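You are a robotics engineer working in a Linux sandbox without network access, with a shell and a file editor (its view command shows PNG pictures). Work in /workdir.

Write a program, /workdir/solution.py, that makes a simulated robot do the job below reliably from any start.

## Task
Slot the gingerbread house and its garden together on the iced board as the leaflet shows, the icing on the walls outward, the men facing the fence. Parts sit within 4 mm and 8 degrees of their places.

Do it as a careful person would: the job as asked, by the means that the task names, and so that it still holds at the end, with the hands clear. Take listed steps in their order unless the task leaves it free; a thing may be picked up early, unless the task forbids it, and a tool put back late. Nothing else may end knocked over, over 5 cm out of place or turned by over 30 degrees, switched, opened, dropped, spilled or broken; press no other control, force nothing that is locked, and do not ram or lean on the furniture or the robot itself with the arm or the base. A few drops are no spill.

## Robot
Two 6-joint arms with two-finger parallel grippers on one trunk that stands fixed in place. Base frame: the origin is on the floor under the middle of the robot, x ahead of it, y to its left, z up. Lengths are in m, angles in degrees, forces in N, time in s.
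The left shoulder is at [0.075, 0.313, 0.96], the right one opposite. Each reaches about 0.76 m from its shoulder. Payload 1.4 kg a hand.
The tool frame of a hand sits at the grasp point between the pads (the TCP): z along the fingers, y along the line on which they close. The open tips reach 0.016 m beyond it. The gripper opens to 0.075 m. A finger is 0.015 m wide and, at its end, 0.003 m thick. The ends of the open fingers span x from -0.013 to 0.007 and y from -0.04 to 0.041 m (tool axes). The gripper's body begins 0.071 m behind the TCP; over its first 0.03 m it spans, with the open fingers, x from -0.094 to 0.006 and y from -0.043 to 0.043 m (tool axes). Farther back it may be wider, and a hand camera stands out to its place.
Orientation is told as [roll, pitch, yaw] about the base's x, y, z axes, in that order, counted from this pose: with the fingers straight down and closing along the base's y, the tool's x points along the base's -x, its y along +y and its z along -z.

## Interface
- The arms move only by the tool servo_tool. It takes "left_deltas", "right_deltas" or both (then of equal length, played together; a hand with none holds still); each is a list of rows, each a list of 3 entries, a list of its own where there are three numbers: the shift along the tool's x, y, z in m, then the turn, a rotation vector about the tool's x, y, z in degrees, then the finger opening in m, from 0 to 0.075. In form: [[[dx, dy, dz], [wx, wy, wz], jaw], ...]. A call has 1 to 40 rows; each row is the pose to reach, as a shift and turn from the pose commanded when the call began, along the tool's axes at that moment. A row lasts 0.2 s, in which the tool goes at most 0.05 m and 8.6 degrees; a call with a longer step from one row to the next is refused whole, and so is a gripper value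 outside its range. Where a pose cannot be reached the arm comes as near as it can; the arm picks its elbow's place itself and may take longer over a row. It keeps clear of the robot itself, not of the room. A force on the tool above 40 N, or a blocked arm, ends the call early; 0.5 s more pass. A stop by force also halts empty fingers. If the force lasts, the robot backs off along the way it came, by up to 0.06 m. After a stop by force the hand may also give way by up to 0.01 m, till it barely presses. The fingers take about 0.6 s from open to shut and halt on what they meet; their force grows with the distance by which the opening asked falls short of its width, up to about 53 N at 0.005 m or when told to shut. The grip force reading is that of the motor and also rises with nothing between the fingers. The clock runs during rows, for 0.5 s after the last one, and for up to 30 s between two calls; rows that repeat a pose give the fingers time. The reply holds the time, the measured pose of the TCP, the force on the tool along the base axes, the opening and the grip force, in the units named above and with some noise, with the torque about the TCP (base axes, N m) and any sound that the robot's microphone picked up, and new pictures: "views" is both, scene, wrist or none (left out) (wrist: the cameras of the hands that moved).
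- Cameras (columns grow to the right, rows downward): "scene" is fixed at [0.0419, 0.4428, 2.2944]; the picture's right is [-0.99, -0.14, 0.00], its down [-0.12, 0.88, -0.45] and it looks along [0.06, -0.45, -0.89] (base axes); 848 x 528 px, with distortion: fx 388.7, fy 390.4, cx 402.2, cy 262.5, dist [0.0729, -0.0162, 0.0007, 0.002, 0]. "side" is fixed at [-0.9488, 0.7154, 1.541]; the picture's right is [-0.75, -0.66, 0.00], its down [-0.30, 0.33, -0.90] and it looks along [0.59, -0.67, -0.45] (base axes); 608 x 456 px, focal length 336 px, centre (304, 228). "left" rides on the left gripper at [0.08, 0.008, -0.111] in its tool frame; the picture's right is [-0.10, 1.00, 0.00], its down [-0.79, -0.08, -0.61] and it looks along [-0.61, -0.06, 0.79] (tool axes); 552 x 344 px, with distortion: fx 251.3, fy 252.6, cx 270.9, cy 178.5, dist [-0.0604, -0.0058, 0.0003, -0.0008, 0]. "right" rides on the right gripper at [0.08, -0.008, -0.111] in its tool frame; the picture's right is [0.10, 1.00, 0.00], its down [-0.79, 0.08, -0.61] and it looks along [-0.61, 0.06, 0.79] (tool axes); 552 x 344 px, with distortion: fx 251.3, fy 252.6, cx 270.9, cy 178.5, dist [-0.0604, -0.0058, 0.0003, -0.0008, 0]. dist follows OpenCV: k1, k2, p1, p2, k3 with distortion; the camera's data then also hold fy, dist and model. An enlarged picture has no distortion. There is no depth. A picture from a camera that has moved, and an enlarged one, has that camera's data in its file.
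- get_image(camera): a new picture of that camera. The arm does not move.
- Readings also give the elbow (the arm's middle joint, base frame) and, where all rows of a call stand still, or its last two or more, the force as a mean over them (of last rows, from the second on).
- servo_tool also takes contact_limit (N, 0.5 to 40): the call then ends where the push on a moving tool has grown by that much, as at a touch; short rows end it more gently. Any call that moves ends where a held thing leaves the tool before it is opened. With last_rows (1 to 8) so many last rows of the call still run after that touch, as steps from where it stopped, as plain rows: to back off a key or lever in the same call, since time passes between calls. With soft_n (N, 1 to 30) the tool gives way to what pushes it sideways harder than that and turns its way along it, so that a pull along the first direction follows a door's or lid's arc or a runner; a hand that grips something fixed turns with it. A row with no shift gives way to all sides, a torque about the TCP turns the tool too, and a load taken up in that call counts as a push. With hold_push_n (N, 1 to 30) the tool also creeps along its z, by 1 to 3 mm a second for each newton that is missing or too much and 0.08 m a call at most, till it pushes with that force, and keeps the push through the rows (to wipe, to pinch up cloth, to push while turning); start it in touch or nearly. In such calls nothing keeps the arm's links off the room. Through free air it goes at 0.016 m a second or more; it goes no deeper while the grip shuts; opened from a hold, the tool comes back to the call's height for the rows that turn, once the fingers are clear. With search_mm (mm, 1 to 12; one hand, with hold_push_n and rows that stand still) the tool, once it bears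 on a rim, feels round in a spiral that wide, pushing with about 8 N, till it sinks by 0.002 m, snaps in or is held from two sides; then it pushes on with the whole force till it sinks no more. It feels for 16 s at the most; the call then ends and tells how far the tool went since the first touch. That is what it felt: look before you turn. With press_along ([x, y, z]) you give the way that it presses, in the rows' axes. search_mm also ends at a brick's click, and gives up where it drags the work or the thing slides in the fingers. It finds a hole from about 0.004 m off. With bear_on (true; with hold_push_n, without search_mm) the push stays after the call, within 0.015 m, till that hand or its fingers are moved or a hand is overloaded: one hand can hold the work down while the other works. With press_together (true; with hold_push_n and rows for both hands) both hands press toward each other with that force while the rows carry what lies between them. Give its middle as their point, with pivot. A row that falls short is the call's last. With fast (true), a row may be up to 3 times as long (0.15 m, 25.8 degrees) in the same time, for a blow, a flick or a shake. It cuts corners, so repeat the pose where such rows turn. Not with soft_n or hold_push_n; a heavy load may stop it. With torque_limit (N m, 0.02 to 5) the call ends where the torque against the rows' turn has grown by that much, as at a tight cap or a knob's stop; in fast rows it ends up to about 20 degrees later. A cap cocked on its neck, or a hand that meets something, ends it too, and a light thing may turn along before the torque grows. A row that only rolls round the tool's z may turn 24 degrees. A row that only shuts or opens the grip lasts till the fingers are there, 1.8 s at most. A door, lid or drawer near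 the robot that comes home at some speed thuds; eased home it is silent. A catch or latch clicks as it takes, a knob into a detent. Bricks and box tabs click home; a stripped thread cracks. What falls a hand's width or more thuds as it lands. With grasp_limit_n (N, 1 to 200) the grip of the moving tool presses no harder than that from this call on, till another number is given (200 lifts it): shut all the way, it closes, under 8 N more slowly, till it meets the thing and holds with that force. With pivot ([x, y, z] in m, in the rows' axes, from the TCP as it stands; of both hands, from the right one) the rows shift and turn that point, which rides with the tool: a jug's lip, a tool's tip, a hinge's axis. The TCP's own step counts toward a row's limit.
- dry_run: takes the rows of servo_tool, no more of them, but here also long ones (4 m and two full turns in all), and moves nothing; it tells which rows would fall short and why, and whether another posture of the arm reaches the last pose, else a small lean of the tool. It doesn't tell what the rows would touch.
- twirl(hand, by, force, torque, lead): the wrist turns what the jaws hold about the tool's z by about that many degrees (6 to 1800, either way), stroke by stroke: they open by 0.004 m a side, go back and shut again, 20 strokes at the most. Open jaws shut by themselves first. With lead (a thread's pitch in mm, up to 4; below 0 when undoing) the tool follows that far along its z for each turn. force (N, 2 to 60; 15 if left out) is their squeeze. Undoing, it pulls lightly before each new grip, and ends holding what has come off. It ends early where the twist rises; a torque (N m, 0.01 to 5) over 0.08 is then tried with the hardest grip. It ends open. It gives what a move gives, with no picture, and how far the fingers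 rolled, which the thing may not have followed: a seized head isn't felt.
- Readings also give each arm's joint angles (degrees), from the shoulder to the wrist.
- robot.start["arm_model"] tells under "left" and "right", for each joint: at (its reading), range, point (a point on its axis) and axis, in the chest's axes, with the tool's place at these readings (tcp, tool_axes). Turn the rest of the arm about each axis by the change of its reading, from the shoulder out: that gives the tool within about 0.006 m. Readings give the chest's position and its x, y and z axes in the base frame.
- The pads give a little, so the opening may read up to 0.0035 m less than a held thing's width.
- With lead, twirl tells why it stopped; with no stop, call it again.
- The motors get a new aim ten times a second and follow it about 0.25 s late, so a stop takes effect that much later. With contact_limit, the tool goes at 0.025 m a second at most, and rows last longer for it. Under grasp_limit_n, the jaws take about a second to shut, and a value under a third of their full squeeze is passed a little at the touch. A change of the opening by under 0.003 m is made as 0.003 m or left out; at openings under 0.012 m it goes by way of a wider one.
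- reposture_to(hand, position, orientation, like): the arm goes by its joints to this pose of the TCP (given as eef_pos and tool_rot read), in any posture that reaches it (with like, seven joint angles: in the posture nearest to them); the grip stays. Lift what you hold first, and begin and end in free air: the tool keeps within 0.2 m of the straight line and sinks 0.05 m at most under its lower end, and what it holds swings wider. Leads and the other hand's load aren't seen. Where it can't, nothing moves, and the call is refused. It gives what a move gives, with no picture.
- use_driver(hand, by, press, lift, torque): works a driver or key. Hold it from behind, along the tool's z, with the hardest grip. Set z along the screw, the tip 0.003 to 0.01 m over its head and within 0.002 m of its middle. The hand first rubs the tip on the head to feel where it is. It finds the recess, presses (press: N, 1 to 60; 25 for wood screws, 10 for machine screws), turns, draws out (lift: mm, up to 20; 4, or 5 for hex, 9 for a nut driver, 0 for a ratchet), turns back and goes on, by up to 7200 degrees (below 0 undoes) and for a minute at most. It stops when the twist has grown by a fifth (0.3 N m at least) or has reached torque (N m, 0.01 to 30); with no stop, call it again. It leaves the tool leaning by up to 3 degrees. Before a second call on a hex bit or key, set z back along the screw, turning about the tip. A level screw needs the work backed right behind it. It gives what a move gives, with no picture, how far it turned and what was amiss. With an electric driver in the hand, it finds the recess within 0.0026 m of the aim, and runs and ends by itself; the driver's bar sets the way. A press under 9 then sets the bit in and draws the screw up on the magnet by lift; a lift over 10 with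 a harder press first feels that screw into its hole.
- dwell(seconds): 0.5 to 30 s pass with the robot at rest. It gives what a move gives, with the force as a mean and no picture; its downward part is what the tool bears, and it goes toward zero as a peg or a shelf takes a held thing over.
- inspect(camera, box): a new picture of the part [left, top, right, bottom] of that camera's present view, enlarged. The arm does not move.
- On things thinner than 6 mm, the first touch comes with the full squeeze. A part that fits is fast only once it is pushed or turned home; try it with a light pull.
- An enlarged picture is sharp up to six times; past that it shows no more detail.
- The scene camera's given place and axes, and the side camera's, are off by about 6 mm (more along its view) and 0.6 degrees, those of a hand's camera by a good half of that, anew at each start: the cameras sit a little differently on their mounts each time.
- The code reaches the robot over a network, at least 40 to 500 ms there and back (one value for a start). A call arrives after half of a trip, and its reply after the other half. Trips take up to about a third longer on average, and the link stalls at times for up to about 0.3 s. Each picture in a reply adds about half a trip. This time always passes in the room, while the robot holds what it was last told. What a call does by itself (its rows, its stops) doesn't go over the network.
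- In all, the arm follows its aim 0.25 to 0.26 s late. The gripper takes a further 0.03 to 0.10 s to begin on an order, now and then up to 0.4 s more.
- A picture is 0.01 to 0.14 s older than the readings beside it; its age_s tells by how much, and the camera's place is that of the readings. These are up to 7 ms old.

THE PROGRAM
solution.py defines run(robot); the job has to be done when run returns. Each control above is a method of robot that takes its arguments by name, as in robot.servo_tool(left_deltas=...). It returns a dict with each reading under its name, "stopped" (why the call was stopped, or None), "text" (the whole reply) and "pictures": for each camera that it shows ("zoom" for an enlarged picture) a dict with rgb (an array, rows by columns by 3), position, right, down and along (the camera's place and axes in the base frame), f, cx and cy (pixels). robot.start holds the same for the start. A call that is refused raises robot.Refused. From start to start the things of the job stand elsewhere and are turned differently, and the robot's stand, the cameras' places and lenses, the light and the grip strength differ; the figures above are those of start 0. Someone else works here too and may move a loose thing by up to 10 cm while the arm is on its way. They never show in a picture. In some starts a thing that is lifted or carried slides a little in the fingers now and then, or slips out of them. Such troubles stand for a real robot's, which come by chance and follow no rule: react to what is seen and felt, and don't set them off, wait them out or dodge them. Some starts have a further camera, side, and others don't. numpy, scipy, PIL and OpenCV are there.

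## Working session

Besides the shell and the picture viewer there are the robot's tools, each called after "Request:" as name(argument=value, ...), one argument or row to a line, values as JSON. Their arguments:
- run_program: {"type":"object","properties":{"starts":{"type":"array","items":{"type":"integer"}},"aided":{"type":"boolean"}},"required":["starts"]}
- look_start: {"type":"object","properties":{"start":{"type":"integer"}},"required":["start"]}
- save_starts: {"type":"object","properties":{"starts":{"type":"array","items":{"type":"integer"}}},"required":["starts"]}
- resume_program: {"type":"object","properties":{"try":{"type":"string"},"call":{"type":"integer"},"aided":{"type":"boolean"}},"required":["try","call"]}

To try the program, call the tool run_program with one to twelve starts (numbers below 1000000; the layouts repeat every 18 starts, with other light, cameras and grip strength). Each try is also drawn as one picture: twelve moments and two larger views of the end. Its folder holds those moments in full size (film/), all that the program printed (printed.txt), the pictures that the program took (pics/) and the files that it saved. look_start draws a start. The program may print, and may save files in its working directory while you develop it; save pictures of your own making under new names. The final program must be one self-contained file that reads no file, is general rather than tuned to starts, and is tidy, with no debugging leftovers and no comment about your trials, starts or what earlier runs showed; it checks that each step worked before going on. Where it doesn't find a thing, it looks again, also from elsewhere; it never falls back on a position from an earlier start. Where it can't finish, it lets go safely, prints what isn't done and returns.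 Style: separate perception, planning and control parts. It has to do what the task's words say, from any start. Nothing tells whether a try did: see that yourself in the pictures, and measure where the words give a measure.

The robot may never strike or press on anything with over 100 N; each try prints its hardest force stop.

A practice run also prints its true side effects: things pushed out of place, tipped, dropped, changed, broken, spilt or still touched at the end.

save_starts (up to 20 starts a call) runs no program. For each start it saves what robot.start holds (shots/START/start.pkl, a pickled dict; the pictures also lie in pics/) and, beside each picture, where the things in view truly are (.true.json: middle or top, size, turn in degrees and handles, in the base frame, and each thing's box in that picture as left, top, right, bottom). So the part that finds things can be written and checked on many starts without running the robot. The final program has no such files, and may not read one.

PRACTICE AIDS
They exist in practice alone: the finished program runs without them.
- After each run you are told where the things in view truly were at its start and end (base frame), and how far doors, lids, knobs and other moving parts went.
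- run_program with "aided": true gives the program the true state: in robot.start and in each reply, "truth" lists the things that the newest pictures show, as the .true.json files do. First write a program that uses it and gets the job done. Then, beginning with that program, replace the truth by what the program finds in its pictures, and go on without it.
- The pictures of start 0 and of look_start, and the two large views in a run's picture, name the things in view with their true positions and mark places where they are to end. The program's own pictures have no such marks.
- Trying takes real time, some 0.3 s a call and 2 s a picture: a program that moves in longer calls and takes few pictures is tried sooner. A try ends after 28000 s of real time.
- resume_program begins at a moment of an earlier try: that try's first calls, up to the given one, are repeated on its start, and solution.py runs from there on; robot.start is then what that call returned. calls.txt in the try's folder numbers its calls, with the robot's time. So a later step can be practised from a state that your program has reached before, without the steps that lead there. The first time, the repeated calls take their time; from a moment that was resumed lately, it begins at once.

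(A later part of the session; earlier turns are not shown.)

```bash
cd /workdir; cat src/b_kit.py
```

```text
# ======================================================================================
# The kit: shapes of its parts, and their places in the racks and on the board (mm)
# ======================================================================================
# A biscuit's frame: origin in the middle of its foot, x along it, z up, icing toward -y.
# The board's frame: origin in the middle of its top, x along it, the fence toward -y.
# A rack's frame: origin on its top under the gable, axes as those of the biscuits in it.

WHITE, WOOD, GINGER, RED, GREEN, CANDY, STRIPE, BLACK = range(8)
THICK = 7.0
SLOT = 8.0
SLOT_DEPTH = 12.0
ROOF_PITCH = 40 * DEG
APEX = 125.0


def mirrored(half):
    return [*half, *((-x, y) for x, y in half[::-1] if x != 0)]


def rectangle(x, y, width, depth):
    return [(x + a * width / 2, y + b * depth / 2) for a, b in ((-1, -1), (1, -1), (1, 1), (-1, 1))]


def arc(x, y, radius, first=0, last=345, count=24):
    return [(x + radius * np.cos(a), y + radius * np.sin(a)) for a in np.linspace(first, last, count) * DEG]


def biscuit(half, holes=(), colour=GINGER):
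    return Shape(Prism(mirrored(half), holes, "y", -THICK / 2, THICK / 2, colour))


def on_slope(down, out):
    """The point of a gable's outline that lies so far down from its apex and so far out from its slope."""
    cos, sin = np.cos(ROOF_PITCH), np.sin(ROOF_PITCH)
    return down * cos + out * sin, APEX - down * sin + out * cos


def gable(holes):
    peg = [on_slope(*p) for p in ((30.5, 0), (30.5, 7), (28, 10), (21, 10), (18.5, 7), (18.5, 0))]
    return biscuit([(55, 0), (56, 2), (56, 78), (44.2, 87.9), (44.2, 48), (35.8, 48), (35.8, 84), (34.5, 96),
                    *peg, (0, APEX)], holes)


def rack_shape(side, slots):
    holes = [arc(side * x, y, 6.7) if length is None else rectangle(side * x, y, length, SLOT)
             for x, y, length in slots]
    return Shape(Prism(rectangle(side * 45, -110, 240, 280), holes, "z", -17, 0, WOOD))


DOOR_GABLE = gable([mirrored([(12, 12), *arc(0, 47, 12, 0, 90, 4)[:-1], (0, 59)])])
WINDOW_GABLE = gable([])
WALL = biscuit([(30.6, 0), (31.8, 4), (31.8, 36), (40.2, 36), (40.2, 4), (41.4, 0), (52, 0), (52, 72)])
DOOR = biscuit([(11.5, 0), (12.5, 2), *arc(0, 44.5, 12.5, 0, 90, 5)[:-1], (0, 57)], colour=RED)
SHORT_TREE = biscuit([(13, 0), (14, 2), (14, 20), (28, 20), (17.8, 42.6), (22.8, 42.6), (12, 68), (5.4, 68),
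                      (4.2, 64), (4.2, 44)], colour=GREEN)
TALL_TREE = biscuit([(4.2, 32), (4.2, 4), (5.4, 0), (14, 0), (14, 8), (28, 8), (17.8, 30.6), (22.8, 30.6),
                     (12.5, 54.6), (17, 54.6), (0, 86)], colour=GREEN)
MAN = biscuit([(15, 0), (16, 2), (16, 15), (15, 16), (9.2, 42), *arc(18.5, 48.2, 6.2, -90, 90, 5), (5.5, 54.4),
               *arc(0, 66, 11.8, -50, 90, 7)[:-1], (0, 77.8)], [[(-3, 15), (3, 15), (0, 27)]])
FENCE = biscuit([(37, 0), (38, 2), (38, 36), (28.5, 46), (19, 36), (9.5, 46), (0, 36)])
POST = Shape(Prism(arc(0, 0, 6), [], "z", 0, 60, CANDY))
RIDGE_STICK = Shape(Prism(arc(0, 0, 6), [], "x", -50, 50, CANDY))
# A roof's frame: origin in the middle of its underside, x toward the eave, y along the ridge.
ROOF_HOLE, KNOB = -20.0, -5.0
ROOF = Shape(Prism(rectangle(0, 0, 86, 112), [rectangle(ROOF_HOLE, y, 14.3, 9.2) for y in (-36, 36)], "z", 0, THICK,
                   GINGER),
             Prism(arc(KNOB, 0, 10), [], "z", THICK, 20, RED), Prism(arc(KNOB, 0, 8), [], "z", 20, 23, RED))

BOARD_SLOTS = [(0, 76, 113.4, SLOT), (0, 4, 113.4, SLOT), (19, -17, SLOT, 26.2), (-108, 35, 29.2, SLOT),
               (108, 20, 33.2, SLOT), (-70, -45, 33.2, SLOT), (-88, -90, 77.4, SLOT), (88, -90, 77.4, SLOT)]
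BOARD = Shape(Prism([p for x, y, a in ((128, 98, 0), (-128, 98, 90), (-128, -98, 180), (128, -98, 270))
                     for p in arc(x, y, 12, a, a + 90, 4)],
                    [rectangle(*slot) for slot in BOARD_SLOTS] + [arc(x, -90, 6.7) for x in (-28, 28)],
                    "z", -SLOT_DEPTH, 0, WHITE))
RACK_SLOTS = [(0, 0, 114), (0, -60, 106), (115, -60, 33.2), (-15, -115, 78), (135, -115, None), (115, 0, 29.5)]
RACKS = {"left": rack_shape(1, RACK_SLOTS + [(70, -115, 26.5)]), "right": rack_shape(-1, RACK_SLOTS)}
# The room that the fingers leave to the rails of the ridge stick's cradle, on the right rack.
CRADLE = Shape(Prism(rectangle(-115, -195, 21, 56), [], "z", -17, 7, WOOD), spacing=10)


# Where the fingers can pinch a slab to slide it: x, y, the width between them, and how high their tips are.
BOARD_HANDLES = [(0, 40, 64, -9), (-40, 40, 64, -9), (40, 40, 64, -9), (-70, -67.5, 37, -9), (-70, -102, 16, -9),
                 (70, -102, 16, -9)]
RACK_HANDLES = [(5, -115, THICK, 8), (30, -30, 52, -9), (5, -87.5, 47, -9)]


class Slab(Body):
    """The board or a rack: it lies loose on the table, its top `height` above it."""

    def __init__(self, name, shape, height, handles):
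        super().__init__(name, shape)
        self.height, self.handles = height * MM, np.array(handles) * MM
        self.found, self.lay_at = False, None

    def covers(self, point):
        local = apply(inverse(self.world), point)[:2]
        return bool(((local > self.shape.box[0, :2]) & (local < self.shape.box[1, :2])).all())


class Slant:
    """A way into an opening: one corner of the foot goes first, set back from its place, and is then slid up to
    one side of the opening after another. Each slide is given by its heading, the corner's distance from the
    part's middle that way, the setback, and the angle by which the part leans that way."""

    def __init__(self, *slides):
        heading, reach, setback, lean = np.array(slides, float).reshape(-1, 4).T[..., None]
        self.ways = np.c_[np.cos(heading * DEG), np.sin(heading * DEG), 0 * heading]
        self.corner, self.setbacks = (self.ways * reach * MM).sum(0), self.ways * setback * MM
        self.turn = (np.cross(UP, self.ways) * lean * DEG).sum(0)


def corners_first(foot):
    """The four slants of a small biscuit with a foot of this half width."""
    tip = np.arctan(1.75 / foot) / DEG + 1
    return [Slant((across, THICK / 2, 3.5, 8), (along, foot, 2.5, tip)) for across in (90, 270) for along in (0, 180)]


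EDGES_FIRST = [Slant((across, THICK / 2, 3.5, 8)) for across in (90, 270)]


class Pinch:
    """A way to hold a part (mm, degrees).

    spots: where (x, z) the fingers may take it; width and squeeze: what is then between them, and with what force.
    side: the roll and pitch from the part's z to the line along which the hand comes. headings, tilt: its turns
    about that line, and its greatest lean. spares: by how much more the fingers open, best first. They keep `room`
    from other things; below 0 they may graze what the part lies on. slip: how the part may shift in them.
    tips: if given, their very ends take the spot, and reach so far past it; they feel `dip` farther for the floor.
    """

    def __init__(self, shape, spots, width=THICK, squeeze=18, side=(0, 0), headings=(0, 180), tilt=55,
                 spares=(24, 16, 9), room=1, slip=((5, 0.7, 5), (1, 6, 1.5)), tips=None, dip=0):
        self.width, self.squeeze, self.room, self.dip = width * MM, squeeze, room * MM, dip * MM
        self.openings, self.slip, self.thin = np.add(width, spares) * MM, spread(*slip), width == THICK
        frame, grips, costs = pose(roll=side[0] * DEG, pitch=side[1] * DEG), [], []
        self.way = frame[:3, 2]
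        for x, z in spots:
            for heading in headings:
                for lean in range(-tilt, tilt + 1, 5):
                    spot = placed(x, 0, z) @ frame
                    grip = pose(yaw=heading * DEG) @ pose(pitch=lean * DEG) @ FINGERS_DOWN
                    if tips is not None:
                        grip, fingers = grip @ pose(z=-0.011), gripper_points(self.openings[-1])
                        grip[2, 3] -= apply(grip, fingers)[:, 2].min() + tips * MM
                        if shape.distance(apply(spot @ grip, fingers)).min() < 0:
                            continue
                    grips.append(spot @ grip)
                    costs.append(0.12 * abs(lean) + 0.08 * max(abs(x) - abs(spots[0][0]), 0))
        self.grips, self.costs = np.array(grips), np.array(costs)
        self.clear = self.way * ((shape.points @ self.way).max() - (self.grips[:, :3, 3] @ self.way).min() + 0.022)


def by_edges(shape, width, *spots, across=0, spares=(16, 9), tips=5.5):
    """The pinches by which a part is picked up when it lies flat, on its front or on its back."""
    return [Pinch(shape, spots, width, 14, (roll, across), (90, 270), 40, spares, -3, ((4, 1.5, 4), (6, 8, 4)), tips, 1.5)
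            for roll in (90, -90)]


def by_faces(shape):
    """The pinches of a biscuit by its faces from all round it, beginning at its foot."""
    inside = box_points(*shape.box * [1, 0, 1], 1.5 * MM)
    inside, pinches = inside[shape.distance(inside) < -0.0033] / MM, []
    for pitch in (180, 135, -135, 90, -90, 45, -45):
        depth = inside @ pose(pitch=pitch * DEG)[:3, 2]
        rim = inside[depth > depth.max() - 1][:, ::2]
        shares = np.array([0.5, 0.15, 0.85] if np.ptp(rim, axis=0).max() > 16 else [0.5])
        pinches.append(Pinch(shape, rim[(shares * len(rim)).astype(int)], side=(0, pitch), tilt=45))
    return pinches


class Kind:
    """How one kind of part is held and put in (mm, degrees).

    pinch: how it is held to put it in; edges: how it is picked up if it lies flat. turns, rolls: turns about its z
    and its x that leave it as it was. It comes down along its z: it is clear of everything `rise` above its place,
    and meets its opening `entry` above it, at one of the `slants`. Where it sticks, it is tried at the `pecks` (x, y)
    beside that. pegged: it goes over pegs. presses: the forces to try if it is a tight fit. joint: the point at which
    it meets the parts under it. play: the spread of its pose when it is in its place. leans: how far it may lean once
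    it has tipped in its slot. ridge: the axis along which it shifts when the gables under it have tipped.
    stances: the roll and pitch at which it may lie about, first the one at which it lies flat.
    """

    def __init__(self, shape, pinch, edges=(), slants=(Slant(),), turns=(0,), rolls=(0,), rise=22, entry=SLOT_DEPTH,
                 pecks=(), pegged=False, presses=(), joint=(0, 0, 34), play=((0.5, 0.5, 0.4), (2, 0.4, 0.5)),
                 leans=(6, 12), ridge=None, stances=((90, 0), (0, 0), (22, 0), (45, 0), (68, 0), (108, 0), (0, 90))):
        self.shape, self.pinch, self.slants, self.pegged, self.ridge = shape, pinch, slants, pegged, ridge
        self.pinches = [pinch, *(by_faces(shape) if pinch.thin else ()), *edges]
        self.rise, self.entry, self.joint = rise * MM, entry * MM, np.array(joint) * MM
        self.pecks = np.array([(x, y, 0) for x, y in ((0, 0), *pecks)]) * MM
        self.play, self.leans, self.presses = spread(*play), np.array(leans) * DEG, presses
        self.turns = np.array([pose(yaw=turn * DEG, roll=roll * DEG) for turn in turns for roll in rolls])
        self.one_sided = len(turns) == 1 and shape is not ROOF
        self.stances = [self._lying(*stance) for stance in stances]
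        self.resting = [self._lying(*each) for each in ((0, 0), (90, 0), (-90, 0), (0, 90), (0, -90))[:5 if edges else 1]]

    def _lying(self, roll, pitch):
        """The part's pose when it lies at these angles with its middle over the origin of a level frame."""
        T = pose(pitch=pitch * DEG, roll=roll * DEG)
        return shifted(T, -np.r_[apply(T, self.shape.middle)[:2], apply(T, self.shape.points)[:, 2].min()])

    def leanings(self):
        """The poses, from its seat, in which it may be left when it has tipped, or the parts under it have."""
        if self.ridge is not None:
            return [pose(*self.ridge * shift * MM) for shift in (-4.5, 4.5, -9, 9, -13.5, 13.5)]
        return [pose(z=0.006, roll=side * lean) @ pose(z=-0.006) for lean in self.leans for side in (-1, 1)]

    def hangings(self):
        """The poses, from its seat, in which it may be left too high: all of it, or either end."""
        depth, size = min(self.entry, SLOT_DEPTH * MM), np.ptp(self.shape.box, axis=0)[:2]
        tip = np.eye(3)[1 - size.argmax()] * min(depth / size.max(), 8 * DEG)
        return [pose(z=depth), *(from_step(np.r_[UP * depth / 2, side * tip]) for side in (0, -1, 1))]


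class Part(Body):
    """A piece of the kit. `home` is its place in its hand's rack and `goal` its place on the board, where it may
    rest on other parts and lie over still others. `seat` is the place in which it now sits, if any. It is `checked`
    if it has been seen to sit well on the board since it was last touched."""

    def __init__(self, name, kind, hand, home, goal, rests_on=(), lies_over=()):
        super().__init__(name, kind.shape)
        self.kind, self.hand, self.goal = kind, hand, goal
        self.rests_on, self.covers = rests_on, [*rests_on, *lies_over]
        self.lies = self.shape in (ROOF, RIDGE_STICK)
        self.home = placed(SIDES[hand] * home[0], *home[1:])
        self.found, self.checked, self.lost_at = False, False, None
        self.seat = None if self.lies else self.home

    @property
    def fitted(self):
        return self.seat is not None and self.parent.shape is BOARD

    @property
    def middle(self):
        return apply(self.world, self.shape.middle)

    def follows(self):
        """The shift by which the parts that it rests on have taken its goal along."""
        point = apply(self.goal, self.kind.joint)
        moves = [apply(each.local @ inverse(each.seat), point) - point for each in self.rests_on if each.fitted]
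        return np.mean(moves or [0 * point], axis=0) * [1, 1, 0]

    def misplacement(self):
        """How far its middle is from that of its seat, and the turn between them, in the seat's axes."""
        off, middle = inverse(self.seat) @ self.local, self.shape.middle
        return apply(off, middle) - middle, to_step(off)[3:]

    def is_down(self):
        shift, turn = self.misplacement()
        loose = np.eye(3)[1] if self.kind.ridge is None else self.kind.ridge
        return abs(shift[2]) < 0.003 and np.linalg.norm((shift * (1 - 0.7 * loose))[:2]) < 0.005 and abs(turn[1]) < 6 * DEG

    def sits(self):
        shift, turn = self.misplacement()
        upright = (abs(turn[0]) < self.kind.leans / 2).all()
        return np.linalg.norm(shift) < 0.003 and np.linalg.norm(turn) < 5 * DEG and upright


def kit_kinds():
    """Each kind of part, by its shape."""
    either_way, any_way, narrow, (x_axis, y_axis, _) = (0, 180), range(0, 360, 15), (4.5,), np.eye(3)
    kinds = [
        *(Kind(shape, Pinch(shape, [(0, 113)]), by_edges(shape, 11.8, (-50.1, 66), (50.1, 66), spares=narrow),
               EDGES_FIRST, leans=(3.5, 7.5, 11.5)) for shape in (DOOR_GABLE, WINDOW_GABLE)),
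        Kind(WALL, Pinch(WALL, [(0, 66), (-12, 66), (12, 66)]),
             by_edges(WALL, 63.6, (0, 18), spares=narrow) + by_edges(WALL, 11.8, (-46.1, 18), (46.1, 18), spares=narrow),
             [Slant((90, 0, 1, 0))], rise=94, entry=44, pecks=((1.8, 0), (-1.8, 0)),
             play=((0.8, 0.6, 0.6), (1.2, 0.6, 0.6))),
        Kind(DOOR, Pinch(DOOR, [(0, 52), (-5, 52), (5, 52), (-9, 50), (9, 50)]),
             by_edges(DOOR, 25, (0, 36), (0, 12)) + by_edges(DOOR, 57, (0, 28.5), across=90),
             corners_first(11.5), either_way),
        Kind(ROOF, Pinch(ROOF, [(KNOB, 23)], 20, 13, headings=any_way, tilt=40), rise=24, entry=10,
             pegged=True, joint=(ROOF_HOLE, 0, 8), play=((1.2, 2.5, 0.8), (0.7, 1.2, 0.8)), leans=(), ridge=y_axis,
             stances=((0, 0), (22, 0), (-22, 0), (0, 22), (0, -22))),
        Kind(RIDGE_STICK,
             Pinch(RIDGE_STICK, [(x, 0) for x in (0, -18, 18, -37, 37, -44, 44)], 12, tilt=40, room=-2.5, tips=5),
             turns=either_way, rolls=(0, -10, 10, -20, 20), rise=20, entry=4, joint=(0, 0, 0),
             play=((3, 1, 1), (0, 1, 1)), leans=(), ridge=x_axis, stances=((0, 0), (0, 16))),
        Kind(SHORT_TREE, Pinch(SHORT_TREE, [(0, 48)]),
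             by_edges(SHORT_TREE, 56, (0, 21)) + by_edges(SHORT_TREE, 28, (0, 8)) + by_edges(SHORT_TREE, 45.6, (0, 43)),
             corners_first(13), either_way),
        Kind(TALL_TREE, Pinch(TALL_TREE, [(0, 76)]),
             by_edges(TALL_TREE, 56, (0, 9)) + by_edges(TALL_TREE, 45.6, (0, 31)) + by_edges(TALL_TREE, 34, (0, 55)),
             turns=either_way, rise=66, entry=56, pecks=((1.6, 1.6), (-1.6, -1.6), (1.6, -1.6), (-1.6, 1.6)),
             play=((0.8, 0.8, 0.5), (1.5, 1.5, 2))),
        Kind(MAN, Pinch(MAN, [(0, 68)]),
             by_edges(MAN, 49.4, (0, 48.2)) + by_edges(MAN, 32, (0, 9)) + by_edges(MAN, 23.6, (0, 66)), corners_first(15)),
        Kind(FENCE, Pinch(FENCE, [(0, 35)]),
             by_edges(FENCE, 46, (-9.5, 23), (9.5, 23), (-28.5, 23), (28.5, 23), across=90), EDGES_FIRST, either_way),
        Kind(POST, Pinch(POST, [(0, 52)], 12, 24, headings=any_way, tilt=30),
             by_edges(POST, 12, (0, 14), (0, 30), (0, 46), tips=6),
             [Slant((heading, 6, 3, 14)) for heading in range(0, 360, 45)], any_way, pecks=((0, 1.5), (0, -1.5)),
             play=((0.5, 0.5, 1), (2.5, 2.5, 0)), leans=(), presses=(5, 8, 11, 14))]
    return {kind.shape: kind for kind in kinds}


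def kit_parts():
    """All parts, in the order in which the leaflet puts them together."""
    kinds, foot = kit_kinds(), -SLOT_DEPTH
    slope = placed(0, 0, APEX + foot) @ pose(pitch=ROOF_PITCH) @ placed(24.5 - ROOF_HOLE, 0)
    gables = [Part("door gable", kinds[DOOR_GABLE], "left", (0, 0, foot), placed(0, 4, foot)),
              Part("window gable", kinds[WINDOW_GABLE], "right", (0, 0, foot), placed(0, 76, foot, 180))]
    walls = [Part("left wall", kinds[WALL], "left", (0, -60, foot), placed(-40, 40, 0, -90), gables),
             Part("right wall", kinds[WALL], "right", (0, -60, foot), placed(40, 40, 0, 90), gables)]
    roofs = [Part("left roof", kinds[ROOF], "left", (0, -190, 0, 0), placed(0, 40, 0, 180) @ slope, gables, walls)]
    roofs += [Part("right roof", kinds[ROOF], "right", (0, -190, 0, 0), placed(0, 40) @ slope, roofs[:1])]
    trunk = Part("short tree", kinds[SHORT_TREE], "left", (115, 0, foot), placed(-108, 35, foot))
    return [
        *gables,
        *walls,
        Part("door", kinds[DOOR], "left", (70, -115, foot), placed(19, -17, foot, 90)),
        *roofs,
        Part("ridge stick", kinds[RIDGE_STICK], "right", (115, -195, 6, 90), placed(0, 40, APEX + foot + 7, 90), roofs),
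        trunk,
        Part("tall tree", kinds[TALL_TREE], "right", (115, 0, foot), placed(-108, 35, 0, 90), [trunk]),
        Part("left man", kinds[MAN], "left", (115, -60, foot), placed(-70, -45, foot)),
        Part("right man", kinds[MAN], "right", (115, -60, foot), placed(108, 20, foot)),
        Part("left fence", kinds[FENCE], "left", (-15, -115, foot), placed(-88, -90, foot)),
        Part("right fence", kinds[FENCE], "right", (-15, -115, foot), placed(88, -90, foot)),
        Part("left post", kinds[POST], "left", (135, -115, foot), placed(-28, -90, foot)),
        Part("right post", kinds[POST], "right", (135, -115, foot), placed(28, -90, foot))]
```

```bash
cd /workdir; cat src/e_planning.py
```

```text
# ======================================================================================
# Planning
# ======================================================================================

# The room that a travelling hand keeps, and how much farther than usual it backs off from the other hand.
TRAVEL_ROOM, PASSING = 0.025, 0.03
MEETING_TURN = 60 * DEG
BERTHS = {GRIPPER: 0.04, TRUNK.shape: 0.012}
# The arms reach every slot of a rack at this x or nearer, and of the board when it lies about like this.
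# Racks that are closer in than this y make room for it, but by no more than their leeway.
RACK_X, RACK_Y, RACK_LEEWAY = 0.5, {"left": 0.29, "right": -0.33}, 0.038
BOARD_X, BOARD_Y, BOARD_YAW = 0.368, -0.05, -72 * DEG

# An arm's hold on a part: `pose` is that of the tool in the part's frame, `opening` that of the fingers before it.
Grip = collections.namedtuple("Grip", "score arm pinch pose opening")
# The same for a slab, with the width between the fingers and the number of stages through which the arm can take it.
Handle = collections.namedtuple("Handle", "score arm pose width opening count key")


def best_first(scores, work_out):
    """The best of some options, each of which scores at most so much. `work_out(number)` gives an option as a tuple
    that begins with its true score, or None if it will not do."""
    best = None
    for number in np.argsort(-scores):
        if scores[number] <= (best[0] if best else -np.inf):
            break
        best = highest([best, work_out(number)])
    return best


def farther(way, by):
    return way + by * unit(way)


def sway(points):
    """By how much more a tilt of the hand swings points on it than it does the finger tips."""
    return np.clip(1 - points[:, 2] / 0.025, 1, 4)


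class Planner:
    """Chooses grips, viewpoints and routes that the arms can reach and that keep clear of everything."""

    def __init__(self, world):
        self.world, self.random = world, np.random.default_rng(0)
        self.hands, self.failed_handles = [arm.tool for arm in world.arms.values()], collections.Counter()

    def room(self, points, skip=(), more=()):
        """How far each point is from the nearest thing, the table or the back of the work area; 4 cm at most."""
        world, flat = self.world, points.reshape(-1, 3)
        height = flat[:, 2] - world.table
        room = np.minimum(height - world.unseen, world.back + height / 4 - flat[:, 0]).clip(max=0.04)
        for body in [*world.scene(), world.cradle, TRUNK, *more]:
            if body not in skip:
                local, (low, high) = apply(inverse(body.world), flat), body.shape.box
                outside, berth = np.maximum(low - local, local - high), BERTHS.get(body.shape, 0)
                near = np.flatnonzero((outside < room[:, None] + berth).all(1))
                if len(near):
                    distance = outside[near].max(1) if isinstance(body, Slab) else body.shape.distance(local[near])
                    room[near] = np.minimum(room[near], distance - berth)
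        return room.reshape(points.shape[:-1])

    def ease(self, poses, points, skip, least=0.0):
        """The least room, beyond `least`, that points on the tool have at these poses, for how much they sway."""
        return ((self.room(apply(poses, points), [*skip, *self.hands]) - least) / sway(points)).min()

    def _clear(self, T, opening, lift, skip, least):
        """The ease that a hand has at a pose and on its way from there along `lift`."""
        return self.ease(shifted(np.array([T] * 3), np.outer([0, 0.4, 1], lift)), gripper_points(opening), skip, least)

    @staticmethod
    def _reach(arm, poses, lift):
        """The arm's margin at poses of the tool and on its way from them along `lift`."""
        return np.minimum(arm.margin(arm.solve(poses)), arm.margin(arm.solve(shifted(poses, lift))))

    def free_arms(self, first):
        return sorted((arm for arm in self.world.arms.values() if arm.load is None), key=lambda arm: arm.name != first)

    # ---- taking a part and putting it in ----

    def _placing(self, arm, part, grips, goals, least):
        """For each goal and each grip, what it costs to get the part there; infinite where the margin is too small."""
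        places = goals[:, None] @ grips
        margin = self._reach(arm, places, goals[0, :3, 2] * part.kind.rise)
        travel = np.abs(arm.solve(places) - arm.solve(part.world @ grips)).sum(-1)
        upright = goals[:, None, :3, 2] @ goals[0, :3, 2]
        return np.where(margin > least, np.maximum(16 - margin, 0) + 0.5 * travel + 30 * (1 - upright), np.inf)

    def choose_goal(self, arm, part, grip, goals, leeway=0):
        """Of the goals for a part in this grip, the best that the arm reaches: (score, number), or None."""
        pinch, rise = part.kind.pinch, goals[0, :3, 2] * part.kind.rise
        scores = -self._placing(arm, part, grip[None], goals, 2 - leeway)[:, 0]

        def work_out(number):
            room = min(self._clear(goals[number] @ grip, opening, rise, [part], pinch.room - 2 * leeway * MM)
                       for opening in (pinch.openings[-1], pinch.width)[:1 if pinch.thin else 2])
            return (scores[number] - 1200 * max(0.005 - room, 0), number) if room > 0 else None
        return best_first(scores, work_out)

    def can_place(self, arm, part, goals):
        """Whether an arm could put a part at one of the goals, if it had the right grip on it."""
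        grips = part.kind.pinch.grips
        costs = self._placing(arm, part, grips, goals, 2).min(0)
        return any(self.choose_goal(arm, part, grips[k], goals) for k in np.argsort(costs) if costs[k] < np.inf)

    def widest(self, part, pinch, T, least):
        """The widest opening with which the fingers have room at a pose and on their way to it, or None."""
        lift = part.world[:3, :3] @ pinch.clear
        if self._clear(T, pinch.width, lift, [part], least) > 0:
            return next((each for each in pinch.openings if self._clear(T, each, lift, [part], least) > 0), None)

    def choose_grip(self, arm, part, pinch, sequel, costs=0):
        """The best grip of a pinch for taking a part, or None. `sequel(pose)` tells what a grip costs later on, as a
        tuple that begins with a score of -costs at most, or None if the grip leads nowhere."""
        picks = part.world @ pinch.grips
        margin = np.minimum(arm.margin(arm.solve(picks)), self._reach(arm, picks, part.world[:3, :3] @ pinch.clear) + 3)
        scores = np.where((margin > 2) & (picks[:, 2, 2] < 0.2), np.minimum(margin, 16) - pinch.costs, -np.inf)

        def work_out(number):
            opening = self.widest(part, pinch, picks[number], pinch.room)
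            later = opening and sequel(pinch.grips[number])
            return later and Grip(scores[number] + later[0], arm, pinch, pinch.grips[number], opening)
        return best_first(scores - costs, work_out)

    def placing_grip(self, arm, part, goals):
        pinch = part.kind.pinch
        return self.choose_grip(arm, part, pinch, lambda grip: self.choose_goal(arm, part, grip, goals),
                                self._placing(arm, part, pinch.grips, goals, 2).min(0))

    def direct_grip(self, part, goals):
        """A grip that takes a part and also puts it at one of the goals, by its own hand if that can. Or None."""
        return next(filter(None, (self.placing_grip(arm, part, goals) for arm in self.free_arms(part.hand))), None)

    def any_grip(self, part, goals=None):
        """A grip that takes a part, or None. With goals, one from which it can be brought into a grip for them."""
        def sequel(arm, pinch, grip):
            if part.lies or goals is None:
                return (0,)
            takings = next(self._takings(part, Grip(0, arm, pinch, grip, None), goals), None)
            return takings and takings[0]
        return highest(self.choose_grip(arm, part, pinch, functools.partial(sequel, arm, pinch))
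                       for arm in self.free_arms(part.hand) for pinch in part.kind.pinches)

    # ---- changing the grip ----

    @staticmethod
    def _between_hands(A, first, B, second, axes=np.eye(3)):
        """The ease between two open hands at these poses in their pinches, as one or the other comes or goes."""
        points, tree = gripper_points(first.openings[0]), gripper_tree(second.openings[0])
        ways = farther(first.clear, PASSING), -farther(second.clear, PASSING)
        poses = shifted(np.array([A] * 5), np.vstack([np.zeros(3), *ways, *np.divide(ways, 3)]) @ axes.T)
        distance, nearest = tree.query(apply(inverse(B) @ poses, points), distance_upper_bound=0.06)
        return (distance / np.maximum(sway(points), sway(tree.data).take(nearest, mode="clip"))).min()

    def _takings(self, part, given, goals):
        """The grips in which the other hand can take a part from a given grip, as a ranked list for each pinch.
        First come those for putting it in at one of the goals. Then, if the giving hand can do that, those that
        leave it the top of the part, or else those that leave it the foot."""
        taker, (own, *others) = self.world.other(given.arm), part.kind.pinches
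        if not self.can_place(given.arm, part, goals):
            others.sort(key=lambda each: -each.way[2])
        for rank, pinch in enumerate([own, *others]):
            poses, costs = pinch.grips[::2], pinch.costs[::2]
            costs = costs + (self._placing(taker, part, poses, goals, 2).min(0) / 3 if pinch is own else 4 + 4 * rank)
            eases = ((self._between_hands(given.pose, given.pinch, poses[k], pinch), k)
                     for k in np.argsort(costs)[:36] if costs[k] < np.inf)
            grips = ranked(Grip(700 * min(ease - 0.015, 0) - costs[k], taker, pinch, poses[k], pinch.openings[0])
                           for ease, k in eases if ease > 0.006)
            suits = (grip for grip in grips if pinch is not own or self.choose_goal(taker, part, grip.pose, goals))
            grips = list(itertools.islice(suits, 8))
            if grips:
                yield grips

    def _meeting(self, part, given, taken):
        """The best pose in the air between the arms for a part to go from one grip to another: (score, pose, taken)."""
        grips, count = (given, taken), 30000
        poses = np.array([np.eye(4)] * count)
        poses[:, :3, :3] = Rotation.from_quat(self.random.standard_normal((count, 4))).as_matrix()
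        poses[:, :3, 3] = self.random.uniform([0.3, -0.1, 0.16], [0.42, 0.1, 0.3], (count, 3)) + self.world.table * UP
        poses, margins = poses @ pose(*-part.shape.middle), np.full(count, 16.0)
        for _, arm, pinch, grip, _ in grips:
            reach = self._reach(arm, poses @ grip, poses[:, :3, :3] @ farther(pinch.clear, PASSING))
            usable = (reach > 8) & (np.abs(arm.solve(poses @ grip)[:, 0]) < MEETING_TURN)
            poses, margins = poses[usable], np.minimum(margins, reach)[usable]
        joints = {grip.arm: grip.arm.solve(poses @ grip.pose) for grip in grips}
        first, second = (forearm(arm.side, angles) for arm, angles in joints.items())
        apart = np.linalg.norm(first[:, :, None] - second[:, None], axis=-1).min((1, 2), initial=1)
        travel = sum(np.abs(angles - arm.joints).sum(1) for arm, angles in joints.items())
        scores = np.where(apart > 0.13, taken.score + margins - 1.5 * travel, -np.inf)
        scores[np.argsort(-scores)[60:]] = -np.inf

        def work_out(number):
            T = poses[number]
            A, B = (tool_pose(arm.side, angles[number] - arm.offsets) for arm, angles in joints.items())
            by_motors = self._between_hands(A, given.pinch, B, taken.pinch, T[:3, :3])
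            points = np.vstack([part.shape.sparse, *(apply(each.pose, gripper_points(each.opening)) for each in grips)])
            if by_motors > 0.004 and self.room(apply(T, points), [part, *self.hands]).min() > TRAVEL_ROOM:
                return scores[number] - 1000 * max(0.008 - by_motors, 0), T, taken
        return best_first(scores, work_out)

    def choose_meeting(self, giver, goals):
        """A pose of the held part in the air and the grip in which the other hand takes it there: if it can be,
        one for the goals, or one from which the part can be handed back for them."""
        part = giver.load
        given = Grip(0, giver, giver.pinch, inverse(giver.held), giver.pinch.openings[0])

        def leads_on(meeting):
            grip = meeting[2]
            return grip.pinch is part.kind.pinch or any(each.pinch is part.kind.pinch and self._meeting(part, grip, each)
                                                        for each in next(self._takings(part, grip, goals), ()))
        for grips in self._takings(part, given, goals):
            meetings = ranked(filter(None, (self._meeting(part, given, grip) for grip in grips)))
            if meetings:
                return next(filter(leads_on, meetings), meetings[0])[1:]
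        raise Setback("there is no way to hand it over")

    def choose_layover(self, arm, goals):
        """A place on the arm's rack where it can lay the held part down, to take it again for one of the goals."""
        part, rack, best = arm.load, self.world.racks[arm.name], None
        there = copy.copy(part)
        there.parent = rack
        for there.local in (shifted(placed(arm.side * x, y, 0, yaw), part.home[2, 3] * UP)
                            for y in (-160, -30, -90, -190) for x in (30, 90, -20) for yaw in range(0, 360, 30)):
            if self.room(apply(there.world, part.shape.sparse), [part, rack, *self.hands]).min() > 0.015:
                goal = self.choose_goal(arm, part, inverse(arm.held), there.world @ part.kind.turns)
                grip = goal and self.placing_grip(arm, there, goals)
                best = highest([best, grip and (goal[0] + grip.score, there.local)])
            if best and best[0] > 8:
                break
        if best is None:
            raise Setback("there is no place to take a new grip on it")
        return best[1]

    def choose_spot(self, arm):
        """A pose of the tool that leaves the held part just over a free piece of a rack, or else of the table."""
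        world, count, points = self.world, 2500, self.hand_points(arm)
        poses, (left, right) = self._tilted_poses(count), (world.front_of(hand)[1] for hand in SIDES)
        poses[:, :2, 3] = self.random.uniform([0.33, right - 0.06], [0.54, left + 0.06], (count, 2))
        floors = [world.support(T[:3, 3]) for T in poses]
        heights = 0.003 - apply(poses, points)[..., 2].min(1)
        poses[:, 2, 3] = heights + [world.floor(T[:3, 3]) for T in poses]
        costs = [0.05 if slab is None else np.inf if slab is world.board else 0 for slab in floors]
        scores = np.where(self._reach(arm, poses, UP * 0.05) > 8, -heights - costs, -np.inf)

        def work_out(number):
            room = self.room(apply(shifted(poses[number], UP * 0.03), points), [arm.load, *self.hands]).min()
            return (scores[number] - 4 * max(0.03 - room, 0), poses[number]) if room > 0.014 else None
        spot = best_first(scores, work_out)
        if spot is None:
            raise Setback("there is no room to put it down")
        return spot[1]

    def _tilted_poses(self, count):
        """Poses of the tool at the origin, at random, with the fingers more or less down."""
        angles = self.random.uniform([-25, -60, -180], [25, 25, 180], (count, 3))
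        poses = np.array([FINGERS_DOWN] * count)
        poses[:, :3, :3] = Rotation.from_euler("xyz", angles, degrees=True).as_matrix() @ FINGERS_DOWN[:3, :3]
        return poses

    def choose_slant(self, seating, attempt):
        """The slant at which a held part best enters its opening; at a later attempt the next best that will do."""
        arm, part = seating.arm, seating.part
        hand, skip = self.hand_points(arm), [part, seating.slab, *part.rests_on]

        def worth(slant):
            poses = np.array([seating.slanted(slant, part.kind.entry + up, 1.25) for up in (0, 0.012)])
            margin, room = arm.margin(arm.solve(poses)).min(), self.ease(poses, hand, skip)
            seen = np.abs(slant.ways @ arm.held[0, :3]).max(initial=0)
            return min(margin, 10) + min(2 * room / MM, 10) + 4 * seen if margin > 2 and room > 0 else margin - 30
        options = ranked((worth(slant), slant) for slant in part.kind.slants[::-1])
        usable = [slant for value, slant in options if value > options[0][0] - 8]
        return usable[attempt % len(usable)]

    # ---- sliding the board and the racks ----

    def working_place(self, slab, slack):
        """The way to a place at which the arms reach all of a slab, or None if it lies within `slack` of that."""
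        world, (x, y, z), yaw = self.world, slab.world[:3, 3], yaw_of(slab.world)
        if slab is not world.board:
            hand = next(hand for hand in SIDES if world.racks[hand] is slab)
            aside = np.clip(RACK_Y[hand], *(slab.lay_at[1, 3] + np.array([-1, 1]) * RACK_LEEWAY))
            inward, outward = max(x - RACK_X, 0), max(SIDES[hand] * (aside - y), 0)
            return [pose(x - inward, y + SIDES[hand] * outward, z, yaw)] if max(inward, outward) > slack else None
        racks = list(world.racks.values())
        middles = np.linspace(*(rack.world[:3, 3] for rack in racks), 200)
        middles[:, 0], middles[:, 2] = max(BOARD_X, world.front + 0.01), z
        free = np.min([rack.shape.distance(apply(inverse(rack.world), middles)) for rack in racks], axis=0)
        middle = middles[np.argmax(np.minimum(free, 0.178) - 0.05 * np.abs(middles[:, 1] - BOARD_Y))]
        if np.abs([x - middle[0] - 0.005, y - middle[1], 0.3 * wrap(yaw - BOARD_YAW)]).max() < slack:
            return None
        return [pose(*middle, turn) for turn in (yaw, BOARD_YAW)]

    @staticmethod
    def stages(slab, way):
        """Poses of a slab, a short step apart, from where it lies through the poses of a way."""
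        poses = [slab.world]
        for goal in way:
            start = poses[-1]
            shift, turn = goal[:3, 3] - start[:3, 3], wrap(yaw_of(goal) - yaw_of(start))
            count = 1 + int(max(np.linalg.norm(shift) / 0.015, abs(turn) / (8 * DEG)))
            poses += [pose(*(start[:3, 3] + shift * k / count), yaw_of(start) + turn * k / count)
                      for k in range(1, count + 1)]
        return np.array(poses)

    def in_the_way(self, slab, stages):
        """The loose things that sliding a slab would push, drag or set rolling."""
        things = []
        for part in self.world.parts:
            if part.found and part.seat is None and part.parent in (None, *self.world.slabs) and not self.world.at_home(part):
                rides = part.shape is ROOF and part.parent is slab and part.world[2, 2] > np.cos(4 * DEG)
                local = apply(np.linalg.inv(stages), apply(part.world, part.shape.sparse))[..., :2]
                outside = np.maximum(slab.shape.box[0, :2] - local, local - slab.shape.box[1, :2]).max(-1)
                if outside.min() < 0.015 and not rides:
                    things.append(part)
        return things

    def choose_handle(self, slab, stages):
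        """A hold by which to slide a slab through the stages, or through as many of them as can be."""
        options = []
        for x, y, width, tips in slab.handles:
            opening = width + (0.005 if tips < 0 else 0.02)
            if tips > 0 and self.room(apply(slab.world, np.array([[x, y, tips]])), [slab])[0] > 0:
                continue
            off_centre = np.linalg.norm([x, y] - slab.shape.box[:, :2].mean(0))
            for heading, lean in itertools.product((0, np.pi), np.arange(-45, 46, 7.5) * DEG):
                grip = pose(x, y, 0, heading) @ pose(pitch=lean) @ FINGERS_DOWN
                grip[2, 3] = tips - apply(grip, gripper_points(opening))[:, 2].min()
                for arm in self.free_arms("left"):
                    margins, key = self._reach(arm, stages @ grip, UP * 0.05), (slab, arm, x, y)
                    count = int(np.cumprod(margins > 6).sum())
                    if count > min(3, len(stages) - 1):
                        score = (100 * count / len(stages) + min(margins[:count].min(), 20) - 0.15 * abs(lean) / DEG
                                 - 60 * off_centre + 100 * width - 15 * self.failed_handles[key])
                        options.append(Handle(score, arm, grip, width, opening, count, key))
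        riders = [body for body in self.world.scene() if body.hangs_on(slab)]
        for each in ranked(options):
            if self._clear(stages[0] @ each.pose, each.opening, UP * 0.05, [slab], 0.002) > 0 and all(
                    self._clear(T @ each.pose, each.opening, UP * 0.05, riders, 0.004) > 0
                    for T in stages[:each.count:3]):
                return each
        raise Setback(f"no hand gets a hold on the {slab.name}")

    # ---- looking and moving about ----

    def choose_showing(self, arm):
        """Joint angles at which the held part hangs clear over the front of the board and faces the other hand."""
        x, y, z = self.world.board.world[:3, 3] + [-0.05, 0.07 * arm.side, 0]
        poses = np.array([pose(x, y, z + up, -arm.side * turn * DEG, -lean * DEG) @ FINGERS_DOWN
                          for up in (0.12, 0.15, 0.18, 0.21) for lean in (10, 25, 40) for turn in (0, 25)])
        room = self.room(apply(poses, self.hand_points(arm)), [arm.load, *self.hands]).min(1)
        return arm.solve(poses[np.argmax(np.minimum(arm.margin(arm.solve(poses)), 12) + 600 * room)])

    def choose_view(self, arm, lens, points, distance, along=UP, used=(), avoid=(), backdrop=None):
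        """Joint angles from which the camera sees most of the points, from about this distance, from a new side,
        as nearly as may be along a line, and with enough of a slab as a backdrop."""
        random, count, centre = self.random, 8000, points.mean(0)
        poses = self._tilted_poses(count)
        rays = unit(random.uniform([-0.6, -0.5, 1], [0.6, 0, 1], (count, 3))) * distance
        aims = apply(arm.camera.local, rays * random.uniform(0.8, 1.2, (count, 1)))
        poses[:, :3, 3] = centre - (poses[:, :3, :3] @ aims[..., None])[..., 0]
        other = self.world.other(arm)
        poses = poses[(arm.margin(arm.solve(poses)) > 7) & (arm.side * (poses[:, 1, 3] - other.tool.world[1, 3]) > 0.07)]
        poses = poses[self.apart(arm, arm.solve(poses)) > 0.04]
        hand, skip = self.hand_points(arm), [arm.tool, arm.load]
        poses = poses[self.room(apply(poses, hand[::12]), skip, avoid).min(1, initial=1) > TRAVEL_ROOM]
        joints, cameras = arm.solve(poses), poses @ arm.camera.local
        sight = unit(centre - cameras[:, :3, 3])

        def shown(targets):
            return lens.shows(lens.pixels(apply(np.linalg.inv(cameras), targets)), 15)
        seen = shown(points)
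        score = 0.5 * np.abs(sight @ along) - 0.03 * np.abs(joints - arm.joints).sum(1) - (sight[:, 2] > -0.4)
        if backdrop is not None:
            score += 0.7 * rising(shown(apply(backdrop.world, backdrop.shape.sparse)).mean(1), 0.1, 0.6)
        for earlier in used:
            score -= 0.5 * rising(sight @ unit(centre - earlier), np.cos(25 * DEG), 1)
        blockers = [body for body in self.world.scene()
                    if body not in (arm.tool, other.load) and not isinstance(body, Slab)]
        order = np.argsort(-score - seen.mean(1))[:300]
        score = [score[k] + (seen[k] & ~hidden(cameras[k, :3, 3], points, blockers)).mean() for k in order]
        for k in order[np.argsort(score)[::-1]]:
            if self.room(apply(poses[k], hand), skip, avoid).min() > TRAVEL_ROOM:
                return joints[k]
        raise Setback("there is no place to look from")

    def apart(self, arm, joints):
        """For an array of joint angles, about how much room there is between the arm and the other one."""
        def spine(side, joints):
            hand = apply(tool_pose(side, joints), np.array([[-44, 0, -130], [-44, 0, -80], [85, 0, -122]]) * MM)
            return np.concatenate([forearm(side, joints), hand], -2)
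        other = self.world.other(arm)
        offsets = spine(arm.side, joints)[:, :, None] - spine(other.side, other.joints)
        return np.linalg.norm(offsets, axis=-1).min((1, 2), initial=1) - 0.09

    @staticmethod
    def hand_points(arm):
        """Points over the gripper and over what it holds, in the tool's frame."""
        points = gripper_points(max(arm.jaw, arm.opening))[::2]
        if arm.load is None:
            return points
        return np.vstack([points, apply(arm.held, arm.load.shape.sparse)])

    def route(self, arm, goal):
        """Joint angles, a set for each row, that lead to the goal over everything in the way."""
        ends, points = np.array([arm.joints, goal]), self.hand_points(arm)
        skip = [arm.load, arm.tool]
        poses = tool_pose(arm.side, ends)
        at_ends = apply(poses, points)
        room_at_ends = self.room(at_ends, skip)
        inward = unit((ARM_BASE * [1, arm.side, 1] - poses[:, :3, 3]) * [1, 1, 0])

        def by_way_of(shifts):
            over = arm.within_range(joint_angles(arm.side, shifted(poses, shifts)))
            path = self._rows(arm, [ends[0], *over, ends[1]])
            along = apply(tool_pose(arm.side, np.vstack([path, (path[1:] + path[:-1]) / 2])), points)
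            room = self.room(along, skip)
            wanted = (room_at_ends[:, None] + 0.3 * np.linalg.norm(along - at_ends[:, None], axis=-1)).min(0)
            off_trunk = trunk_room(arm.side, np.vstack([ends, path]) - arm.offsets)
            slack = min((room - np.minimum(wanted, TRAVEL_ROOM)).min(), off_trunk.min() - min(*off_trunk[:2], 0.015))
            return (slack, path) if room.min() > min(room_at_ends.min(), 0.004) - 0.002 else None

        detours, best = [(0, 0, 0), (4, 0, 0), (3, 5, 0), (9, 0, 0), (6, 0, 5), (12, 0, 3), (10, 0, 9)], None
        for pair in sorted(itertools.product(detours, detours), key=np.sum):
            up, back, home = np.array(pair).T[..., None] / 100
            best = highest([best, by_way_of(up * UP - back * poses[:, :3, 2] + home * inward)])
            if best and best[0] > -0.002:
                break
        for _ in range(0 if best else 100):
            best = highest([best, by_way_of(self.random.normal(0.04 * UP, 0.06, (2, 3)))])
            if best and best[0] > -0.005:
                break
        if best is None:
            raise Setback("there is no clear way")
        return best[1]

    @staticmethod
    def _rows(arm, corners):
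        rows = []
        for start, end in zip(corners, corners[1:]):
            poses = tool_pose(arm.side, np.linspace(start, end, 9))
            steps = np.array([gap(A, B) for A, B in zip(poses, poses[1:])])
            count = 8 * max(np.linalg.norm(steps[:, :3], axis=1).max() / 0.03,
                            np.linalg.norm(steps[:, 3:], axis=1).max() / (6.5 * DEG))
            rows += list(np.linspace(start, end, int(count + 0.95) + 1)[1:])
        return np.array(rows + [corners[-1]])
```

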